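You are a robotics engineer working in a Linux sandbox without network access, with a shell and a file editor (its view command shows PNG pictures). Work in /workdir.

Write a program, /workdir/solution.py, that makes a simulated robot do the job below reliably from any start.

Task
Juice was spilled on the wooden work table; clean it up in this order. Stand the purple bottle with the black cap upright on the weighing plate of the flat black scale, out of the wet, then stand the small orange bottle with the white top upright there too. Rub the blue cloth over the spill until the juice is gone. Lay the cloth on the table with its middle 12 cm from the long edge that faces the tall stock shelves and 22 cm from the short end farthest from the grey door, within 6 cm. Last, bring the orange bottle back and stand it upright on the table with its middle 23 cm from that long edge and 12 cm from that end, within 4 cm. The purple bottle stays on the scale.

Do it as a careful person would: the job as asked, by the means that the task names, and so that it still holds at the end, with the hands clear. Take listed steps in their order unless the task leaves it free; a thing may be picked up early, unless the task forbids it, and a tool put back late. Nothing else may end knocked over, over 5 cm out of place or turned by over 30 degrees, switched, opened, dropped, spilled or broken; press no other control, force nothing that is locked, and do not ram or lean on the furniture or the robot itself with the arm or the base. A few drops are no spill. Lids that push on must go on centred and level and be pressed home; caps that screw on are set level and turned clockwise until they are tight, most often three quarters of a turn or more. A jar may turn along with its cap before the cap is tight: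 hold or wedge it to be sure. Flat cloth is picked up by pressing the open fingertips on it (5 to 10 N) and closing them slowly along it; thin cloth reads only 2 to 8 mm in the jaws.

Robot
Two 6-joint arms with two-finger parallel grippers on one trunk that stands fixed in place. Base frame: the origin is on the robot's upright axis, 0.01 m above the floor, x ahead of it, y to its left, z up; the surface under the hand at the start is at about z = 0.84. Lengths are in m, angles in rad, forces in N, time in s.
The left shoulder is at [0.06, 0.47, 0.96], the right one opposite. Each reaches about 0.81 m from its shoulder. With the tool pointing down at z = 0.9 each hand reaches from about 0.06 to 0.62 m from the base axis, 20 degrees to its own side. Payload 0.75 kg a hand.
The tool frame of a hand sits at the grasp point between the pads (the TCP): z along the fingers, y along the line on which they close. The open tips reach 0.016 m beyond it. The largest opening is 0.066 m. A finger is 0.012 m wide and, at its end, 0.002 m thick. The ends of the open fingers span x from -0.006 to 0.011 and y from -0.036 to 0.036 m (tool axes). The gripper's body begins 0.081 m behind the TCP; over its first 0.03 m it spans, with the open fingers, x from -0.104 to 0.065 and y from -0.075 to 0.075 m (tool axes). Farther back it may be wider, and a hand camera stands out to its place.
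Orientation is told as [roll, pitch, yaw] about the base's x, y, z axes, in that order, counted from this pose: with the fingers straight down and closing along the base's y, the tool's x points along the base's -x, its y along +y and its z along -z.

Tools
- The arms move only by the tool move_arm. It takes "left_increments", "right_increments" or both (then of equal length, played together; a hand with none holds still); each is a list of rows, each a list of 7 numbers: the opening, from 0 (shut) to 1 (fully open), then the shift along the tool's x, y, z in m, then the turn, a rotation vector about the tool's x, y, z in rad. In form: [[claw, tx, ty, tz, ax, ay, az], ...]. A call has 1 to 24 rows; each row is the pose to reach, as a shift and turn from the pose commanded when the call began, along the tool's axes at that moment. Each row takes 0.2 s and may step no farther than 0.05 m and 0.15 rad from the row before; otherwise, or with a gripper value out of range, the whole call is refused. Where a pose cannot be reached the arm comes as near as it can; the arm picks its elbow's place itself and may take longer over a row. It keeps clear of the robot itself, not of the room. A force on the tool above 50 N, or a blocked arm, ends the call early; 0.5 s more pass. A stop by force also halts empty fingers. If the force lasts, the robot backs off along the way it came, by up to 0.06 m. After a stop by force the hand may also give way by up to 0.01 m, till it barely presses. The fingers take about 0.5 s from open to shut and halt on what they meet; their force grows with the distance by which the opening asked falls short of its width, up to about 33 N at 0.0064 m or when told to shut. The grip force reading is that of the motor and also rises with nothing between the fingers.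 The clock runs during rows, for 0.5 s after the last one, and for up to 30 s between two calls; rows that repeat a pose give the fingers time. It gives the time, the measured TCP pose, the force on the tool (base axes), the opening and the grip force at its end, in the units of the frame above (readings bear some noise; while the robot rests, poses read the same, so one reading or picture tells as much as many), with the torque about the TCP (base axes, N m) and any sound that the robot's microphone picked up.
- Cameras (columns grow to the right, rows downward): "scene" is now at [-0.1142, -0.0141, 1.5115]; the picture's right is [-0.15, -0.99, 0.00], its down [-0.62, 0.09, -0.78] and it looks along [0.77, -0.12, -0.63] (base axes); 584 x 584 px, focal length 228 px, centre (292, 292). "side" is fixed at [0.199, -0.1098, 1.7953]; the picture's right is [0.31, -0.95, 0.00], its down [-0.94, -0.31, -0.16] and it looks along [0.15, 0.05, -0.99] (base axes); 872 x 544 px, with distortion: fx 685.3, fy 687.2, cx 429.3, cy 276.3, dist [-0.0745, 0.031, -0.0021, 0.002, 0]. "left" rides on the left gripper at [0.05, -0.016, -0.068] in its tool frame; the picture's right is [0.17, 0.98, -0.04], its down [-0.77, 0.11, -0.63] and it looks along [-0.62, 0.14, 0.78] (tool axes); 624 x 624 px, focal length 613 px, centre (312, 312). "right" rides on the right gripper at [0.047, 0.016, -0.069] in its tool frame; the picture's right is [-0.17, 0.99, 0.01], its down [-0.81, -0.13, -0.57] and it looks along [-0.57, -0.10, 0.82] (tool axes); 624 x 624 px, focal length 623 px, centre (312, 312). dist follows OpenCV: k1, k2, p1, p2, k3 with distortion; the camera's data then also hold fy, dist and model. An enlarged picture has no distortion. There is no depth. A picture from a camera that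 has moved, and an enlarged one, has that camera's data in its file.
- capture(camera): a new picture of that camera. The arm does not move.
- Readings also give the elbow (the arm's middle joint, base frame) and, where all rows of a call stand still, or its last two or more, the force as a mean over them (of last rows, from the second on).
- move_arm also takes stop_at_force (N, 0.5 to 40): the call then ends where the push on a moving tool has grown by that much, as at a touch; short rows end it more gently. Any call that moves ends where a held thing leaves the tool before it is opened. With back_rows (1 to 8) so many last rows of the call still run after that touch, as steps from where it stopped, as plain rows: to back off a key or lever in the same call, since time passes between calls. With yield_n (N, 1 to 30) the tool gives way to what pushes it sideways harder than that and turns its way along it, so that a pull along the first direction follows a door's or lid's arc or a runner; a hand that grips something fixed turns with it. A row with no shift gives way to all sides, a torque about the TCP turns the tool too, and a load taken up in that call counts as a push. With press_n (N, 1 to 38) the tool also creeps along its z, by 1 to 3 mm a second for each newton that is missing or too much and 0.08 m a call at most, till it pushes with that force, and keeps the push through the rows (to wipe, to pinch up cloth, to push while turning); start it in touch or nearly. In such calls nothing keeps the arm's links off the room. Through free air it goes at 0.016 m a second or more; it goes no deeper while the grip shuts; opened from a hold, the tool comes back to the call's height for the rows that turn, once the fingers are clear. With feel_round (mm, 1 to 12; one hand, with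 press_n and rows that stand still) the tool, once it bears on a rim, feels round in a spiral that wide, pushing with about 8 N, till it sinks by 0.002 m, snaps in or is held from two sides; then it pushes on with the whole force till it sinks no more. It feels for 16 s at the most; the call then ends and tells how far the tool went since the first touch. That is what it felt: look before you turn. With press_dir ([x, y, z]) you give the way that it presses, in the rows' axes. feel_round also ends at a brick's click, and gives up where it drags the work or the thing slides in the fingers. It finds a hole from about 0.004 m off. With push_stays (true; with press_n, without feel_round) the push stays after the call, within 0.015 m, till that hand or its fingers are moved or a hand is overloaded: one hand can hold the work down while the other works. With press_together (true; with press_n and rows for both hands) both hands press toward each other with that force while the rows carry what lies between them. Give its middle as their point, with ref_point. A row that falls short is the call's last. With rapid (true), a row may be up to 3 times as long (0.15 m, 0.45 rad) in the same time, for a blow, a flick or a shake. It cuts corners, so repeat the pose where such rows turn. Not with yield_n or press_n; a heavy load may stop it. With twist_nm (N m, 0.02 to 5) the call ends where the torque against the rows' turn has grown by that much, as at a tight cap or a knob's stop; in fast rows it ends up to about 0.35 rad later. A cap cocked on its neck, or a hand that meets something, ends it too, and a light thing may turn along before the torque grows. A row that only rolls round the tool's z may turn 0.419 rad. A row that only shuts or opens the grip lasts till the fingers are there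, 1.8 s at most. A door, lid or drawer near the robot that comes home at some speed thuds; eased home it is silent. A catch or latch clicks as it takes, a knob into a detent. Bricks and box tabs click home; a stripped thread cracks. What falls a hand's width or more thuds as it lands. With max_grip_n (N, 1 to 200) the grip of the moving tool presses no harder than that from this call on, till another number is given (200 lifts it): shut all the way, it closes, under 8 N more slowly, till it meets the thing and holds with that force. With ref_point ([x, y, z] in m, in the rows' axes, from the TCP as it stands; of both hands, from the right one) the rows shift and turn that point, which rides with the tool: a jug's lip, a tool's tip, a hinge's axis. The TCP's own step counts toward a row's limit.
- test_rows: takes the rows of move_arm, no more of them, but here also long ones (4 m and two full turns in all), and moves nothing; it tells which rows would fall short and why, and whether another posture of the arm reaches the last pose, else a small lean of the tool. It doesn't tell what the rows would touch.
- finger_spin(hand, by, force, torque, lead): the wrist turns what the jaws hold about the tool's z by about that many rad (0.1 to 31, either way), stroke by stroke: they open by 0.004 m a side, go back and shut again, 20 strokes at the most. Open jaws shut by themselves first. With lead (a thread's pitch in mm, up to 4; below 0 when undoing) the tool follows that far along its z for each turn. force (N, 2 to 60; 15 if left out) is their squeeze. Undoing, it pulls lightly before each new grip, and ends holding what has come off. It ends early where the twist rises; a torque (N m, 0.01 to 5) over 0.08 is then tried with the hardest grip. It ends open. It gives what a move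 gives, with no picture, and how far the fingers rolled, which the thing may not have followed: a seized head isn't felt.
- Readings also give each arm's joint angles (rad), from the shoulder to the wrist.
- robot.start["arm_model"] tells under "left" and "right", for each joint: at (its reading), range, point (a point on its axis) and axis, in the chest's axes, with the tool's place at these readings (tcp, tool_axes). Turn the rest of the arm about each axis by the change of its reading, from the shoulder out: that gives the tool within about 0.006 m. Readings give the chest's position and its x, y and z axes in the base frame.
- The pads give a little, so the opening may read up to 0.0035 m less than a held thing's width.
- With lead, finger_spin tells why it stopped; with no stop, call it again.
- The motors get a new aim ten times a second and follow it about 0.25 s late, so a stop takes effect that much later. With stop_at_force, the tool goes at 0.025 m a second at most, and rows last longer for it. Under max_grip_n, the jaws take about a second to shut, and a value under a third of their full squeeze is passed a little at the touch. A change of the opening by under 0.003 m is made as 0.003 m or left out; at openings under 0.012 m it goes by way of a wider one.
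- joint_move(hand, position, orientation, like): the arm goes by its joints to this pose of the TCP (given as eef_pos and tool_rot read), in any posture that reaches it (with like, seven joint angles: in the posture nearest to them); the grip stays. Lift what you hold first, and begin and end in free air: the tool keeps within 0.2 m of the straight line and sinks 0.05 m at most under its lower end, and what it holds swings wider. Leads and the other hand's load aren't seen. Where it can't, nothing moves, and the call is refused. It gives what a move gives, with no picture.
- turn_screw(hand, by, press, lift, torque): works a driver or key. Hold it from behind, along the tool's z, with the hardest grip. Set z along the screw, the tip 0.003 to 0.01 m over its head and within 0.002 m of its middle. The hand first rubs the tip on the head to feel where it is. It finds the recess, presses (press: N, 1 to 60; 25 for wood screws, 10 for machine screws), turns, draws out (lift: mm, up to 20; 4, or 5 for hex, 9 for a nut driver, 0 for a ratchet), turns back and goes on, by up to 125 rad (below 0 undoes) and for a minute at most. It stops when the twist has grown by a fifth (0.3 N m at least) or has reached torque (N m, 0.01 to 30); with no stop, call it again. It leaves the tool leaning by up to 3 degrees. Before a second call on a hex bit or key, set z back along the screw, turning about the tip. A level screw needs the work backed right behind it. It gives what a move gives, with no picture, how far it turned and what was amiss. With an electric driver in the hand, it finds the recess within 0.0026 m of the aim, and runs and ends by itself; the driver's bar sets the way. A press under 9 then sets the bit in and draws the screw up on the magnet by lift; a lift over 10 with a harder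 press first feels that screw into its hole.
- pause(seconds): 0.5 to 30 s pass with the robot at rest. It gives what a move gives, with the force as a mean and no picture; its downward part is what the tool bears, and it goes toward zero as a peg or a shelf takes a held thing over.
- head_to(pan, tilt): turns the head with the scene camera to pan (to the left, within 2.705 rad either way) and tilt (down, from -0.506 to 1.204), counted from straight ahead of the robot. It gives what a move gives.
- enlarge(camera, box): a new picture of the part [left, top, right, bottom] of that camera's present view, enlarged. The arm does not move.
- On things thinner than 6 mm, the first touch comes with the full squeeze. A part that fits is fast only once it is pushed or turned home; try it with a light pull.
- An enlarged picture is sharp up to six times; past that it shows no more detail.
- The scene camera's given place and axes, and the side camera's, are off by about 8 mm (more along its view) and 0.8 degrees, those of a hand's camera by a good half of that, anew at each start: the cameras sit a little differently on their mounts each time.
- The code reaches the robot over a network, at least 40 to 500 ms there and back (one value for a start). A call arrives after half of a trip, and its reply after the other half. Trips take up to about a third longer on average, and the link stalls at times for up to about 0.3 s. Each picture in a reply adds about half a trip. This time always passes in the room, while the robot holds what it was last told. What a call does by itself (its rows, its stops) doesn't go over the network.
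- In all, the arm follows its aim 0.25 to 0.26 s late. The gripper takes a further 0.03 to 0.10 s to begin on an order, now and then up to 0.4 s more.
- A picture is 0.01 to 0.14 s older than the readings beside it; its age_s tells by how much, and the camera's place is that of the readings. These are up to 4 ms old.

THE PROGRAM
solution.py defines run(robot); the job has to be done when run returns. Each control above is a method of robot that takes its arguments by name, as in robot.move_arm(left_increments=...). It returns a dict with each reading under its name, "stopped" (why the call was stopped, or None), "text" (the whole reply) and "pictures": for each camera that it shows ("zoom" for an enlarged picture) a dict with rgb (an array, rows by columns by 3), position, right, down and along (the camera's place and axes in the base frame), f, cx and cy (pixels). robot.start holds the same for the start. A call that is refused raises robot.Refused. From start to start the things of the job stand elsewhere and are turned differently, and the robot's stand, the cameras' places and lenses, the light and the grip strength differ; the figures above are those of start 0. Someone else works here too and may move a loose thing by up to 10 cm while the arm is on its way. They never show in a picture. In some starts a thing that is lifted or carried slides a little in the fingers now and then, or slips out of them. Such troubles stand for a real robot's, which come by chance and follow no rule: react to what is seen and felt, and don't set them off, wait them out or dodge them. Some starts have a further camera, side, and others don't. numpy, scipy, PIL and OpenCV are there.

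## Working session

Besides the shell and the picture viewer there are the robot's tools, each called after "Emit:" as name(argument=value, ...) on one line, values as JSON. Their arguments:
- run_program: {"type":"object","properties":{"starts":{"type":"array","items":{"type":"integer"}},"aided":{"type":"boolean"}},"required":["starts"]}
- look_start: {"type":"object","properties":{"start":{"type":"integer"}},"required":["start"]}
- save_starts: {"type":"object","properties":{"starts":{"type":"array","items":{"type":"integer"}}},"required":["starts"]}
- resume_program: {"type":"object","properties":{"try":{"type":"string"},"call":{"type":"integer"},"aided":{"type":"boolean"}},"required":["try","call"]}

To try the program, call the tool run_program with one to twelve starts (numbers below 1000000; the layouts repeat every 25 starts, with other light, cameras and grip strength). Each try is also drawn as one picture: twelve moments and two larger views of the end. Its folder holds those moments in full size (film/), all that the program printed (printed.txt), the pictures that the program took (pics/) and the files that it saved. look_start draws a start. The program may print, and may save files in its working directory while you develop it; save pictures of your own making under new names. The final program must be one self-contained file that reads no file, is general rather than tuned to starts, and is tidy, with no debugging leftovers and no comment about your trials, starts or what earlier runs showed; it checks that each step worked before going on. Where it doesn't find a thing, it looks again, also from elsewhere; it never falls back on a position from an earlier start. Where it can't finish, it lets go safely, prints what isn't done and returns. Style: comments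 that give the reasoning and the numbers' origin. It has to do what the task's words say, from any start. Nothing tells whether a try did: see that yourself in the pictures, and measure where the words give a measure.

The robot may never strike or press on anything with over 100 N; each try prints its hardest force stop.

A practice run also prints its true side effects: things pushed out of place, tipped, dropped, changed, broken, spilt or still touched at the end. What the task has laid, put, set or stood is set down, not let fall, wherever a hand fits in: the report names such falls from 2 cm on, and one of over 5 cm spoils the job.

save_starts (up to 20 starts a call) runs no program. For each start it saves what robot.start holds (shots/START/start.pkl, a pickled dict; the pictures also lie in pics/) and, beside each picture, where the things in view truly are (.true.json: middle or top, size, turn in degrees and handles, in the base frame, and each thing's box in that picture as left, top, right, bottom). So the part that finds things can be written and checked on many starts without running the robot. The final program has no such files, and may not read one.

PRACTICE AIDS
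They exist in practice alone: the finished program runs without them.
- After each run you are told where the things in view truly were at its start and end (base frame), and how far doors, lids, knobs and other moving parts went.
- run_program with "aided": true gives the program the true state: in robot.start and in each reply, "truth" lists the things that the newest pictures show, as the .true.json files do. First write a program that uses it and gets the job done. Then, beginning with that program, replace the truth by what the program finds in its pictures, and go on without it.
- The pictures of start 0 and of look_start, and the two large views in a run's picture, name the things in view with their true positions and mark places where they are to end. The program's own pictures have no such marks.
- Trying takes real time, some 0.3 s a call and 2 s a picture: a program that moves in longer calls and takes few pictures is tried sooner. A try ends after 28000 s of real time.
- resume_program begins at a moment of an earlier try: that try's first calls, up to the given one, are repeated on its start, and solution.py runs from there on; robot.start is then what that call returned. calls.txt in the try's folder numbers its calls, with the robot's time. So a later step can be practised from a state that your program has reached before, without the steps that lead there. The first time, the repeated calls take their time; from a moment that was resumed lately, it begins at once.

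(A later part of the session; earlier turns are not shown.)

```bash
cd /workdir/dev && ls && cat a_vision.py
```

```text
a_vision.py
aided1.py
aided2.py
aided3.py
b_arm.py
build.sh
c_job.py
core0.py
cstat.py
d_debug.py
d_probe.py
d_slip.py
d_stale.py
d_tip.py
ds.py
ed.py
endv.py
feat.py
final.py
final_016.py
final_018.py
hv.py
kin.py
lag.py
m_scene1.png
m_side1.png
m_side2.png
meas.py
mk_h.py
mont.py
o.png
out.sh
p.py
rep.sh
resid.py
slipsum.py
summ.py
t_bot.py
t_c.py
t_fing.py
t_h.py
t_h2.py
t_s.py
t_scene.py
t_sp.py
t_sp2.py
t_sp3.py
t_sp4.py
t_v.py
tips.py
v0.py
"""Clear two bottles onto the scale, wipe up the juice, lay the cloth aside, bring one bottle back.

The head camera maps the table with both arms out of its way, and every step is checked on such a
map before the next one begins. The map may be 2 cm off as a whole, so a bottle is gripped by what
the hand's own camera sees. The difference between the two sightings then carries other places on
the map over to that arm. Heights are finished by touch.

Lengths are in m, angles in rad, forces in N. The things' proportions and colours are read off
pictures of them; their size is fitted anew at each sighting.
"""
from collections import namedtuple
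from contextlib import contextmanager, suppress

import cv2
import numpy as np
from scipy import ndimage
from scipy.optimize import least_squares
from scipy.spatial.transform import Rotation

UP = np.array([0.0, 0.0, 1.0])
FLAT = np.array([1.0, 1.0, 0.0])

# The task's measures: from the long edge, from the short end. The robot stands at the end that is
# farthest from the door with the shelves on its left, so these are its left and near edges.
CLOTH_PLACE = np.array([0.12, 0.22])
BOTTLE_PLACE = np.array([0.23, 0.12])

# The map is a top view of the arms' reach in 2 mm cells, on a plane at about the table's height.
# What the real height differs by is measured along with the map's other errors.
MAP_Z = 0.85
CELL = 0.002
MAP = np.mgrid[0.85:0.15:-CELL, 0.5:-0.6:-CELL, MAP_Z:MAP_Z + 1][..., 0].transpose(1, 2, 0)

# The scale is a rounded slab. Its display and tare button take up one end, which leaves a plate of
# 0.146 by 0.14 whose middle lies a little toward the other end.
SCALE_HALF = np.array([0.11, 0.085])
SCALE_TOP = 0.018
PLATE_SHIFT = 0.018
PLATE_HALF = 0.07


class Setback(Exception):
    """Something went wrong that a fresh look and another attempt may mend."""


class Lost(Exception):
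    """A step can't be finished."""


def ramp(x, low, high):
    return np.clip((x - low) / (high - low), 0, 1)


def length(v):
    return np.linalg.norm(v, axis=-1)


def heading(angle):
    return np.array([np.cos(angle), np.sin(angle), 0.0])


def bearing(v):
    return np.arctan2(v[1], v[0])


def upright(axis):
    return axis[2] > 0.9


def turned(rotation_vector):
    return Rotation.from_rotvec(rotation_vector).as_matrix()


def swing(start, end):
    """The rotation vector that takes one unit vector to another by the shortest way."""
    normal = np.cross(start, end)
    return normal / max(length(normal), 1e-9) * np.arctan2(length(normal), start @ end)


def lathe(profile):
    """Points on a round solid, from its (height, radius) pairs."""
    return np.array([radius * heading(angle) + height * UP for height, radius in profile
                     for angle in np.radians(np.arange(0, 360, 15))])


def disc(radius):
    return cv2.getStructuringElement(cv2.MORPH_ELLIPSE, (2 * int(radius) + 1,) * 2)


# body, cap: its two convex parts.  hold: grip height, at the widest part and near the mass centre.
# lean: least outward lean of the hand, so that its body stays clear of a neighbouring bottle.
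# stations: (back, up) of the TCP from the foot, where the hand camera has the whole bottle in view.
Bottle = namedtuple("Bottle", "colour body cap radius height hold lean stations")
PURPLE = Bottle("purple", lathe([(0.0115, 0.0233), (0.0845, 0.0233), (0.101, 0.018)]),
                lathe([(0.101, 0.0186), (0.119, 0.0186)]), radius=0.0233, height=0.119,
                hold=0.06, lean=0.1, stations=((0.075, 0.19), (0.04, 0.155)))
ORANGE = Bottle("orange", lathe([(0.002, 0.0148), (0.019, 0.0162), (0.0305, 0.0149), (0.055, 0.0096)]),
                lathe([(0.055, 0.01), (0.084, 0.01)]), radius=0.0162, height=0.084,
                hold=0.027, lean=0.35, stations=((0.09, 0.13), (0.05, 0.075)))

# A bottle as fitted to pictures. wrist: how the hand is turned against its reading.
# match: the share of its outline that the pictures bear out.
Sighting = namedtuple("Sighting", "foot axis wrist match")


# ---------------------------------------------------------------------------------------- seeing

def sample(image, pixels):
    pixels = pixels.astype(np.float32)
    return cv2.remap(image, pixels[..., 0], pixels[..., 1], cv2.INTER_LINEAR,
                     borderMode=cv2.BORDER_REPLICATE)


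class View:
    """A picture with its camera. Colours are logarithms of their ratio to the table's wood, which
    cancels the lamps' and the camera's cast."""

    def __init__(self, camera, picture, wood):
        self.camera = camera
        self.eye = np.array(picture["position"], float)
        self.axes = np.array([picture["right"], picture["down"], picture["along"]], float)
        self.focal = picture["f"]
        self.centre = np.array([picture["cx"], picture["cy"]]) - 0.5
        self.size = np.array(picture["rgb"].shape[1::-1])
        self.tcp, self.tool = self.eye, np.eye(3)

        # Wood is the commonest warm, bright colour before the robot. A picture with next to none
        # of it goes by the same camera's last one.
        rgb = cv2.GaussianBlur(picture["rgb"].astype(np.float32), (0, 0), 1.0)
        pixels = self.project(np.mgrid[0.33:0.75:0.005, -0.4:0.25:0.005, MAP_Z:MAP_Z + 1].T[0])
        found = sample(rgb, pixels)[self.shows(pixels)]
        found = found[(found[:, 0] > 1.15 * found[:, 2]) & (found[:, 1] > 50)]
        if len(found) > 100:
            wood = np.median(found, axis=0)
        self.wood = np.median(rgb, axis=(0, 1)) if wood is None else wood

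        log = np.log(rgb / self.wood + 0.05)  # the offset quiets the grain in black things
        red, blue, light = log[..., 0] - log[..., 1], log[..., 2] - log[..., 1], log[..., 1]
        self.tone = np.dstack([2 * red, 2 * blue, light])
        # Typical (red, blue): purple (0.2, 0.65), orange (0.6, -0.5), cloth (-0.35, 0.5), white
        # (-0.15, 0.3), teal (-0.55, 0.3), red (1.1, 0), shaded wood (0.1, -0.1). The ramps lie between.
        self.colour = {
            "purple": ramp(blue, 0.25, 0.5) * ramp(red, -0.15, 0.03) * ramp(red, 0.8, 0.6),
            "orange": ramp(red, 0.15, 0.45) * ramp(blue, 0.1, -0.15),
            "blue": (ramp(blue - red, 0.4, 0.6) * ramp(red, -0.1, -0.2)
                     * ramp(blue + red, -0.2, -0.05) * ramp(light, 0.3, 0.1)),
            "black": ramp(light, -0.55, -1.0)}

    def project(self, points):
        seen = (points - self.eye) @ self.axes.T
        return self.centre + self.focal * seen[..., :2] / np.maximum(seen[..., 2:], 0.005)

    def shows(self, pixels):
        return np.all((pixels >= 2) & (pixels < self.size - 2), axis=-1)

    def ground(self, pixel, z):
        ray = np.append((pixel - self.centre) / self.focal, 1) @ self.axes
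        return self.eye + ray * (z - self.eye[2]) / min(ray[2], -0.01)

    def mapped(self, image, height=0.0):
        """The image as seen from above, for things of that height; zero outside the picture."""
        pixels = self.project(MAP + height * UP)
        top = sample(image, pixels)
        top[~self.shows(pixels)] = 0
        return top

    def hull(self, points):
        """The pixels that a convex thing with these corners covers."""
        mask = np.zeros(self.size[::-1], np.uint8)
        return cv2.fillConvexPoly(mask, cv2.convexHull(self.project(points).astype(np.int32)), 1) > 0

    def share(self, colour, points):
        """How much of the points' hull has this colour."""
        hull = self.hull(points)
        return self.colour[colour][hull].sum() / max(hull.sum(), 1)

    def patches(self, bottle, z):
        """Pixels at the middles of bottle-sized patches of the bottle's colour, largest first."""
        mask = cv2.morphologyEx((self.colour[bottle.colour] > 0.6).astype(np.uint8), cv2.MORPH_OPEN, disc(1))
        radius = self.focal * bottle.radius / length(self.ground(self.centre, z) - self.eye)
        mask = cv2.morphologyEx(mask, cv2.MORPH_CLOSE, disc(min(radius, 30)))  # bridges the label
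        _, _, stats, middles = cv2.connectedComponentsWithStats(mask)
        areas = stats[1:, cv2.CC_STAT_AREA]
        return [middles[1 + k] for k in np.argsort(-areas) if areas[k] > 0.5 * radius ** 2]


def outline(pixels, count=60):
    """Evenly spaced points round the pixels' hull, as weights of the pixels, and outward normals."""
    ring = cv2.convexHull(pixels.astype(np.float32), returnPoints=False)[:, 0]
    ring = np.append(ring, ring[0])
    sides = np.diff(pixels[ring], axis=0)
    run = np.append(0, np.cumsum(length(sides)))
    at = (np.arange(count) + 0.5) * run[-1] / count
    side = np.searchsorted(run, at) - 1
    part = (at - run[side]) / length(sides[side])
    weights = np.zeros((count, len(pixels)))
    weights[np.arange(count), ring[side]] = 1 - part
    weights[np.arange(count), ring[side + 1]] = part
    return weights, sides[side, ::-1] * [1, -1] / length(sides[side])[:, None]


def nearest_edges(image, pixels, normals, reach):
    """The best edge within reach along each normal, and how clear it is (0 to 1). In a single
    colour's image an edge is where that colour ends; in the tone image it is any change."""
    steps = np.arange(-reach - 3, reach + 4)
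    profile = sample(image, pixels[:, None] + steps[:, None] * normals[:, None])
    drop = ndimage.correlate1d(profile, np.array([1, 1, 1, 0, -1, -1, -1]) / 3, axis=1)[:, 3:-3]
    steps = steps[3:-3]
    if drop.ndim == 3:
        drop = length(drop) / (length(drop) + 0.25)
    best = np.argmax(drop * (1 - 0.4 * (steps / reach) ** 2), axis=1)
    return pixels + steps[best, None] * normals, ramp(drop[np.arange(len(best)), best], 0.15, 0.5)


def fit_outlines(model, guess, spread, reaches):
    """Pull a model's outlines onto the edges in the pictures, searching ever fewer pixels far.

    model(values) lists (view, pixels of a convex part, image in which its edge shows). The values
    are held to the guess with the given spreads. Returns them and the share of outline found."""
    guess, spread = np.array(guess), np.array(spread)
    change = np.zeros(len(guess))
    for reach in reaches:
        targets, clear, shown = [], [], []
        for view, pixels, image in model(guess + change * spread):
            weights, normals = outline(pixels)
            edges, strength = nearest_edges(image, weights @ pixels, normals, reach)
            targets.append((weights, normals, edges))
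            shown.append(view.shows(weights @ pixels))
            clear.append(strength * shown[-1])
        clear = np.concatenate(clear)

        def misses(x):
            parts = model(guess + x * spread)
            return np.concatenate([np.sum((weights @ pixels - edges) * normals, axis=1)
                                   for (_, pixels, _), (weights, normals, edges) in zip(parts, targets)])

        def cost(x):  # Cauchy loss: labels, shadows and fingers in front count for little
            miss = misses(x) / max(1.5, reach / 5)
            return np.append(np.sign(miss) * np.sqrt(clear * np.log1p(miss ** 2)), x)

        change = least_squares(cost, change, method="lm", xtol=1e-3, ftol=1e-3).x
    return guess + change * spread, clear[abs(misses(change)) < 2.5].sum() / max(np.sum(shown), 30)


def posed(solid, seen, view):
    """A part of a sighted bottle, where the view's camera has it, given the hand's true turn."""
    points = seen.foot + solid @ turned(swing(UP, seen.axis)).T
    return view.tcp + (points - view.tcp) @ turned(view.tool @ seen.wrist)


def fit_bottle(bottle, views, guess, reaches, spread, wrist=0.0):
    """Refine a sighting in one view or two. spread and wrist say how far its foot and the hand's
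    turn may be off. The joints have some 2 mm of play, so an earlier view may disagree with the
    last one by that much."""
    def sighting(x):
        return Sighting(x[:3], turned(x[3:6]) @ guess.axis, x[6:9], 0)

    def model(x):
        seen, play, size = sighting(x), x[9:12], x[12]
        return [(view, view.project(posed(size * solid, seen, view) + play * (view is not views[-1])), image)
                for view in views
                for solid, image in ((bottle.body, view.colour[bottle.colour]), (bottle.cap, view.tone))]

    sway = 0.02 if upright(guess.axis) else 0.1
    x, match = fit_outlines(model, [*guess.foot, 0, 0, 0, *guess.wrist, 0, 0, 0, 1],
                            [*spread, *[sway] * 3, *[wrist] * 3, *[0.001] * 3, 0.015], reaches)
    # An outline alone could be anything's; the label leaves over a third of the body its colour.
    coloured = views[-1].share(bottle.colour, posed(bottle.body, sighting(x), views[-1]))
    return sighting(x)._replace(match=match * ramp(coloured, 0.1, 0.3))


def overlap(bottle, view, seen):
    """How well the bottle's colour covers its body, less the cap in front, and nothing else (0 to 1)."""
    body = view.hull(posed(bottle.body, seen, view)) & ~view.hull(posed(bottle.cap, seen, view))
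    colour = view.colour[bottle.colour]
    return colour[body].sum() / max(body.sum() + colour[~body].sum(), 1)


def slide_onto(bottle, view, guess, reach):
    """Shift a guess, at its height and by about reach at most, to where the picture has the
    bottle's colour on the body but neither on the cap nor round it. Done at a quarter of the size."""
    frame = turned(swing(UP, guess.axis))
    waist = guess.foot + bottle.hold * guess.axis
    middle = view.project(waist)
    masks = np.zeros((2, 161, 161), np.uint8)
    for mask, solid in zip(masks, (bottle.body, bottle.cap)):
        pixels = (view.project(guess.foot + solid @ frame.T) - middle) / 4 + 80.5
        cv2.fillConvexPoly(mask, cv2.convexHull(pixels.astype(np.int32)), 1)
    body = masks[0] > masks[1] * ((view.eye - waist) @ guess.axis > 0)
    template = 2.0 * body - cv2.dilate(masks.max(axis=0), disc(3))
    colour = cv2.resize(view.colour[bottle.colour], None, fx=0.25, fy=0.25, interpolation=cv2.INTER_AREA)
    score = cv2.filter2D(colour, -1, template, borderType=cv2.BORDER_CONSTANT)
    pixels = 4 * np.dstack(np.indices(score.shape)[::-1]) + 1.5
    score[length(pixels - middle) > view.focal * reach / length(view.eye - waist)] = -np.inf
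    found = view.ground(pixels.reshape(-1, 2)[score.argmax()], waist[2])
    return guess._replace(foot=guess.foot + found - waist)


def best_of(sightings):
    return max(sightings, key=lambda seen: seen.match, default=Sighting(None, None, None, 0))


def averaged(cells, radius):
    """A map's mean over a disc round each cell."""
    kernel = disc(radius / CELL)
    return cv2.filter2D(cells, -1, kernel / kernel.sum())


def largest_patch(cells, least_area):
    labels, _ = ndimage.label(cells)
    patch = labels == 1 + np.argmax(np.bincount(labels.ravel(), minlength=2)[1:])
    return patch if patch.sum() * CELL ** 2 > least_area else None


def find_edge(view, outward, pivot, farthest):
    """The table's edge in about this direction from the pivot, as (normal, offset), or None.

    It is the 0.6 m line with the most change across it and nothing but wood just inside it."""
    offsets = np.arange(0.05, farthest, CELL)
    best, edge = 0.18, None  # the joints between the planks reach 0.15
    for angle in outward + np.radians(np.arange(-20, 20, 0.25)):
        normal = heading(angle)
        line = pivot + np.linspace(-0.3, 0.3, 80)[:, None] * np.cross(UP, normal)
        tone = sample(view.tone, view.project(line[:, None] + offsets[:, None] * normal))
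        change = np.tanh(length(ndimage.correlate1d(tone, [0.5, 0.5, 0, -0.5, -0.5], axis=1)))
        foreign = ramp(length(tone), 0.5, 0.9).mean(axis=0)
        score = change.mean(axis=0) - np.convolve(foreign, [0] + [1 / 15] * 15)[:len(offsets)]
        if score.max() > best:
            best, edge = score.max(), (normal, normal @ pivot + offsets[score.argmax()])
    return edge


class Table:
    """The table's left and near edges, and the finders for what is on it. All is on the map."""

    def __init__(self, edges):
        self.normals = np.array([normal for normal, _ in edges])
        self.offsets = np.array([offset for _, offset in edges])
        self.area = self.holds(MAP)
        self.scale = None  # its middle on the table
        self.scale_axes = None  # rows: toward the display, and across
        self.juice = np.zeros(3)  # its oddness

    @classmethod
    def find(cls, view):
        edges = [find_edge(view, np.pi / 2, np.array([0.65, 0, MAP_Z]), 0.55),
                 find_edge(view, np.pi, np.array([0.5, -0.08, MAP_Z]), 0.36)]
        return cls(edges) if all(edges) else None

    def measure(self, points):
        """Distances from the long edge and from the short end."""
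        return self.offsets - points @ self.normals.T

    def place(self, measures):
        return np.linalg.solve([*self.normals, UP], [*(self.offsets - measures), MAP_Z])

    def holds(self, points, margin=0.0):
        """Whether these lie on the part of the top that is short of the backboard and in reach."""
        measures = self.measure(points)
        return np.all((measures > -margin) & (measures < [0.76, 0.52]), axis=-1)

    def off_scale(self, points):
        return np.max(abs((points - self.scale) @ self.scale_axes.T) - SCALE_HALF, axis=-1)

    def support(self, point, margin=0.0):
        """The height of what a thing at this point stands on."""
        return MAP_Z + SCALE_TOP * (self.off_scale(point) < margin)

    def on_plate(self, far=0.0, left=0.0):
        """A point of the weighing plate, counted from its middle along the plate's own sides."""
        ahead = max([*self.scale_axes, *-self.scale_axes], key=lambda axis: axis[0])
        return (self.scale - PLATE_SHIFT * self.scale_axes[0] + SCALE_TOP * UP
                + far * ahead + left * np.cross(UP, ahead))

    def bare(self, view):
        """The cells that show wood or juice: no thing, and no deep shadow."""
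        red, blue, light = np.moveaxis(cv2.GaussianBlur(view.mapped(view.tone), (0, 0), 1.5), 2, 0)
        return self.area & view.shows(view.project(MAP)) & (light > -0.35) & (red < 0.6) & (blue - red < 0.4)

    def find_scale(self, view):
        """Find the black slab with wood round it. Once known, it is sought near its last place: it
        can have been pushed by 0.1, but not turned round."""
        black = view.mapped(view.colour["black"], SCALE_TOP)[::2, ::2]
        cells = MAP[::2, ::2]
        if self.scale is None:
            allowed, angles = self.holds(cells, -0.03), np.arange(0, np.pi, 0.1)
        else:
            allowed = length(cells - self.scale) < 0.12
            angles = bearing(self.scale_axes[0]) + np.arange(-0.7, 0.71, 0.1)
        around = np.mgrid[40:-41:-1, 40:-41:-1].transpose(1, 2, 0) * 2 * CELL
        guesses = []
        for angle in angles:
            off = np.max(abs(around @ turned(angle * UP)[:2, :2]) - SCALE_HALF, axis=2)
            inside, rim = off < -0.004, (off > 0.008) & (off < 0.024)
            score = cv2.filter2D(black, -1, 2 * inside / inside.sum() - rim / rim.sum()) * allowed
            guesses.append((score.max(), *cells.reshape(-1, 3)[score.argmax(), :2], angle))

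        rounding = lathe([(0.002, 0.018), (SCALE_TOP, 0.018)]) @ turned(0.1 * UP)
        slab = rounding + np.sign(rounding) * [*(SCALE_HALF - 0.018), 0]

        def model(x):
            points = [x[0], x[1], MAP_Z] + x[3] * slab @ turned(x[2] * UP).T
            return [(view, view.project(points), view.colour["black"])]

        x, match = fit_outlines(model, [*max(guesses)[1:], 1], [0.01, 0.01, 0.1, 0.02], (10, 6, 4, 3))
        if match < 0.6:
            return None
        middle, along = np.array([x[0], x[1], MAP_Z]), heading(x[2])
        end = np.array([[a, b, SCALE_TOP] for a in (0.065, 0.1) for b in (-0.04, 0.04)]) @ turned(x[2] * UP).T
        this_end, other_end = (view.share("black", middle + end * [way, way, 1]) for way in (1, -1))
        if self.scale is None and this_end > other_end:
            along = -along  # the lit display makes its end the less black one
        self.scale, self.scale_axes = middle, np.array([along, np.cross(UP, along)])
        return middle

    def follow_scale(self, view):
        """A black arm over the scale blurs its outline, so that is only fitted anew once wood shows
        inside it: a strip of 5 mm is 3 % of it."""
        if np.mean(length(view.mapped(view.tone))[self.off_scale(MAP) < -0.005] < 0.3) > 0.03:
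            self.find_scale(view)

    def find_cloth(self, view):
        """The cloth's cells. Even bunched up it covers 30 square cm."""
        blue = (view.mapped(view.colour["blue"], 0.003) > 0.5) & self.holds(MAP, 0.03)
        blue = cv2.morphologyEx(blue.astype(np.uint8), cv2.MORPH_CLOSE, disc(0.01 / CELL))
        return largest_patch(ndimage.binary_fill_holes(blue), 0.003)

    def oddness(self, view):
        """How each bare cell's tone differs from the wood round it, in units of the wood's own
        scatter. Juice is close to wood in colour, but not in a way in which the grain varies."""
        tone = cv2.GaussianBlur(view.mapped(view.tone), (0, 0), 1.5)
        bare = cv2.erode(self.bare(view).astype(np.uint8), disc(0.012 / CELL)) > 0
        wood = bare
        for _ in range(3):
            if wood.sum() < 1000:
                return np.zeros_like(tone)
            weight = wood.astype(np.float32)[..., None]
            odd = tone - (cv2.GaussianBlur(tone * weight, (0, 0), 0.06 / CELL)
                          / (cv2.GaussianBlur(weight, (0, 0), 0.06 / CELL)[..., None] + 1e-6))
            scatter = np.linalg.cholesky(np.cov(odd[wood].T) + 1e-5 * np.eye(3))
            odd = (odd @ np.linalg.inv(scatter).T * bare[..., None]).astype(np.float32)
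            wood = bare & (cv2.GaussianBlur(length(odd), (0, 0), 2) < 3)
        return odd

    def find_spill(self, view):
        """The puddle's cells. Over a 5 cm disc, wood is odd by 4 units, a shadow's fringe by 7 and
        juice by 15 or more. So the oddest tone ever seen is the juice's, and only that one counts."""
        odd = self.oddness(view)
        means = averaged(odd, 0.024).reshape(-1, 3)
        self.juice = max(self.juice, means[length(means).argmax()], key=length)
        if length(self.juice) < 8:
            return None
        return largest_patch(averaged(odd, 0.004) @ self.juice > 0.5 * length(self.juice) ** 2, 0.0006)

    def sight_bottle(self, bottle, view, pixel, axis):
        """Fit the bottle at this pixel with about this axis, on the table or on the scale as its
        place demands."""
        rise = bottle.hold if upright(axis) else bottle.radius
        z = self.support(view.ground(pixel, MAP_Z + SCALE_TOP + rise))
        guess = Sighting(view.ground(pixel, z + rise) - bottle.hold * axis, axis, np.zeros(3), 0)
        reach, wrist = (0.04, 0.0) if view.camera == "scene" else (0.08, 0.03)
        return fit_bottle(bottle, [view], slide_onto(bottle, view, guess, reach), (12, 8, 4),
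                          spread=0.01 * FLAT, wrist=wrist)

    def postures(self, bottle, view, pixel):
        """Two readings of the bottle at this pixel: upright, and the best of 18 ways of lying."""
        return [self.sight_bottle(bottle, view, pixel, UP),
                best_of(self.sight_bottle(bottle, view, pixel, heading(angle))
                        for angle in np.radians(np.arange(0, 360, 20)))]
```

```bash
cd /workdir/dev && cat b_arm.py
```

```text
# ---------------------------------------------------------------------------------------- moving

FINGERS_DOWN = np.diag([-1.0, 1.0, -1.0])
FULL_OPENING = 0.066
TIP = 0.016  # the fingertips reach this far beyond the TCP
# From the arm's model: the wrist lies 0.2 behind the TCP, at the end of two links of about the same
# length. The last of their reach is left unused, where the elbow straightens.
WRIST = 0.2
LINK = 0.303
REACH = 0.6
# How far friction and weight keep the shoulder and the elbow under their aims (aim less reading),
# on their way up and on their way down. At the hand, the difference makes up to 3 cm.
LAG_UP = np.array([0.04, 0.016])
LAG_DOWN = np.array([0.001, -0.003])
# The last 2 cm of a finger (tool axes, y from its pad): a wedge that ends 12 by 2 mm.
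FINGER = np.array([[x, y, TIP] for x in (-0.006, 0.006) for y in (0.0005, 0.002)]
                  + [[x, y, TIP - 0.02] for x in (-0.01, 0.01) for y in (0.002, 0.011)])
TRAVEL_Z = MAP_Z + 0.22  # 6 cm between the fingertips and the tall bottle on the scale


def oriented(angles):
    """The tool's axes (columns) at this roll, pitch and yaw."""
    return Rotation.from_euler("xyz", angles).as_matrix() @ FINGERS_DOWN


def tool_axes(azimuth, lean):
    """Fingers down, their tips leaning toward the azimuth, and closing across it."""
    return oriented([0, -lean, azimuth])


class Arm:
    """One arm. Rows count from the commanded pose (aim), which is kept apart from the reading."""

    def __init__(self, robot, side):
        self.robot, self.side = robot, side
        sign = 1 if side == "left" else -1
        self.shoulder = np.array([0.06, sign * 0.47, 0.96])
        self.rest = np.array([0.32, sign * 0.44, 1.12])  # beside the table, out of the head's view
        self.parked = False
        self.claw = 1.0
        self.lag_up = LAG_UP
        self.camera_error = None
        self.landmarks = []  # (place on the map, how far from there this arm found it)
        self.read(robot.start)
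        self.aim, self.aim_axes = self.tcp, self.axes

    def read(self, reply):
        self.tcp = np.array(reply[self.side + "_eef_pos"])
        self.axes = oriented(reply[self.side + "_tool_rot"])
        self.width = reply[self.side + "_width"]
        self.joints = reply[self.side + "_joint angles"]

    def from_map(self, point):
        """A map point in this arm's readings, going mostly by the nearest landmarks."""
        if not self.landmarks:
            return point
        places, errors = map(np.array, zip(*self.landmarks))
        return point + np.average(errors, axis=0, weights=1 / (length(places - point) ** 2 + 0.05 ** 2))

    def azimuth(self, point):
        return bearing(point - self.shoulder)

    def wrist(self, tcp, axes):
        """Where the wrist is at this pose, from the shoulder."""
        return tcp - WRIST * axes[:, 2] - self.shoulder

    def bends(self, tcp, axes):
        """How far the shoulder and the elbow are raised at this pose."""
        wrist = self.wrist(tcp, axes)
        half = np.arccos(min(length(wrist) / (2 * LINK), 1))
        return np.array([np.arcsin(wrist[2] / length(wrist)) + half, -2 * half])

    def raised(self, tcp, axes, lead):
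        """The pose with the shoulder and the elbow raised further by these angles."""
        outward = heading(bearing(self.wrist(tcp, axes)))
        slopes = np.cumsum(self.bends(tcp, axes) + lead)
        wrist = LINK * (np.cos(slopes).sum() * outward + np.sin(slopes).sum() * UP)
        axes = turned(lead.sum() * np.cross(outward, UP)) @ axes
        return self.shoulder + wrist + WRIST * axes[:, 2], axes

    def lean_for(self, point, least=0.0, azimuth=None):
        """The least lean with which the TCP gets to the point and 6 cm above it, with 1 cm to spare."""
        azimuth = self.azimuth(point) if azimuth is None else azimuth
        for lean in np.arange(least, 1.3, 0.02):
            if length(self.wrist(point + 0.06 * UP, tool_axes(azimuth, lean))) < REACH - 0.01:
                return lean
        return np.pi / 2

    def drawn_in(self, tcp, axes):
        """The point, drawn level toward the shoulder as far as the arm's length demands."""
        wrist = self.wrist(tcp, axes)
        excess = length(wrist * FLAT) - np.sqrt(REACH ** 2 - wrist[2] ** 2)
        return tcp - max(excess, 0) * heading(bearing(wrist))

    def play(self, poses, **options):
        """Run through (TCP, axes, claw) poses, 24 to a call. A call that ends early is a setback."""
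        self.parked = False
        for first in range(0, len(poses), 24):
            batch = [(self.drawn_in(tcp, axes), axes, claw) for tcp, axes, claw in poses[first:first + 24]]
            into_tool = self.aim_axes.T
            rows = [[float(value) for value in (claw, *into_tool @ (tcp - self.aim),
                                                *Rotation.from_matrix(into_tool @ axes).as_rotvec())]
                    for tcp, axes, claw in batch]
            if "press_n" in options:
                options["press_dir"] = (into_tool @ -UP).tolist()
            reply = self.robot.move_arm(**{self.side + "_increments": rows}, **options)
            self.read(reply)
            self.aim, self.aim_axes, self.claw = batch[-1]
            if reply["stopped"] or "out of reach" in reply["text"]:
                self.aim, self.aim_axes = self.tcp, self.axes
                raise Setback(reply["stopped"] or "the arm fell short of a pose")
            if "press_n" in options:  # pressing leaves the aim a little under the surface
                self.aim = self.aim * FLAT + (self.tcp[2] - 0.003) * UP

    def angles(self, tcp, axes):
        """Roll, pitch and yaw of a pose, the yaw within the half turn that the wrist can roll."""
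        yaw = self.azimuth(tcp) * UP
        return Rotation.from_matrix(turned(-yaw) @ axes @ FINGERS_DOWN).as_euler("xyz") + yaw

    def line(self, start, end, step):
        """Poses on the straight way from one (TCP, axes) pose to another, a row apart."""
        angles = self.angles(*start)
        shift, turn = end[0] - start[0], self.angles(*end) - angles
        count = int(max(length(shift) / step, abs(turn).sum() / 0.14)) + 1
        return [(start[0] + part * shift, oriented(angles + part * turn))
                for part in np.arange(1, count + 1) / count]

    def go(self, tcp, axes=None, claw=None, step=0.04, dwell=0, **options):
        """Move in a straight line by at most step a row, then hold still for dwell rows."""
        poses = self.line((self.aim, self.aim_axes), (tcp, self.aim_axes if axes is None else axes), step)
        self.play([(*pose, self.claw if claw is None else claw) for pose in poses + dwell * poses[-1:]],
                  **options)

    def glide(self, *poses):
        """Take the hand itself, not just its aim, through these poses, at up to 6 cm a second. The
        aim leads each joint by its lag; where one turns back, a row passes to take up the slack."""
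        last, lead, rows = (self.tcp, self.axes), None, []
        for tcp, axes in poses:
            for pose in self.line(last, (self.drawn_in(tcp, axes), axes), 0.012):
                rising = self.bends(*pose) > self.bends(*last)
                lag = np.where(rising, self.lag_up, LAG_DOWN)
                if np.any(lag != lead):
                    rows.append((*self.raised(*last, lag), self.claw))
                rows.append((*self.raised(*pose, lag), self.claw))
                last, lead = pose, lag
        self.play(rows)
        # Friction grows with reach and load, so the next glide goes by what this one has met.
        met = self.bends(self.aim, self.aim_axes) - self.bends(self.tcp, self.axes)
        self.lag_up = np.where(rising, np.clip(met, 0.6 * LAG_UP, 1.3 * LAG_UP), self.lag_up)

    def trim(self, tcp):
        """Make up for what the soft joints have left of the way to this point."""
        if length(tcp - self.tcp) > 0.02:
            raise Setback("the hand is held up on its way")
        if length(tcp - self.tcp) > 0.003:
            self.go(self.aim + tcp - self.tcp)

    def work_fingers(self, claw, rows, **options):
        """Open or shut the resting hand gradually, over so many rows."""
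        openings = [*np.linspace(np.clip(self.width / FULL_OPENING, 0, 1), claw, rows), claw]
        self.play([(self.aim, self.aim_axes, opening) for opening in openings], **options)

    def touch_down(self, force):
        """Creep down till the hand sinks no more. The force reading has too much friction in it to
        show so light a touch, but the height shows it."""
        for rows in [8] + [4] * 15:
            before = self.tcp[2]
            self.go(self.aim, dwell=rows - 1, press_n=force)
            if before - self.tcp[2] < 0.0005:
                return self.tcp[2]
        raise Setback("the hand found nothing to rest on")

    def rise(self):
        if self.aim[2] < TRAVEL_Z - 0.01:
            self.go(self.aim * FLAT + TRAVEL_Z * UP)

    def travel(self, tcp, axes, claw):
        """Come to a pose from above, and from the shoulder's side, where the arm has the reach."""
        drop = max(TRAVEL_Z - tcp[2], 0)
        self.rise()
        self.go(tcp + drop * (UP - 0.5 * heading(self.azimuth(tcp))), axes, claw)
        self.go(tcp, dwell=1)

    def face(self, point):
        """From the resting place, turn the hand's camera toward the point."""
        self.rise()
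        self.go(self.rest, tool_axes(bearing(point - self.rest), 0.1), 1, dwell=1)

    def park(self):
        if not self.parked:
            self.rise()
            self.go(self.rest, FINGERS_DOWN)
            # The only absolute command: it ends any drift between the aim kept here and the robot's.
            self.read(self.robot.joint_move(hand=self.side, position=self.rest.tolist(),
                                            orientation=[0.0, 0.0, 0.0], like=self.joints))
            self.parked = True

    def let_go(self):
        """Lower whatever is held till it rests, open the hand and take it up."""
        if self.claw == 0:
            if self.width > 0.01:
                self.touch_down(5)
            self.work_fingers(1, 4)
        self.rise()
```

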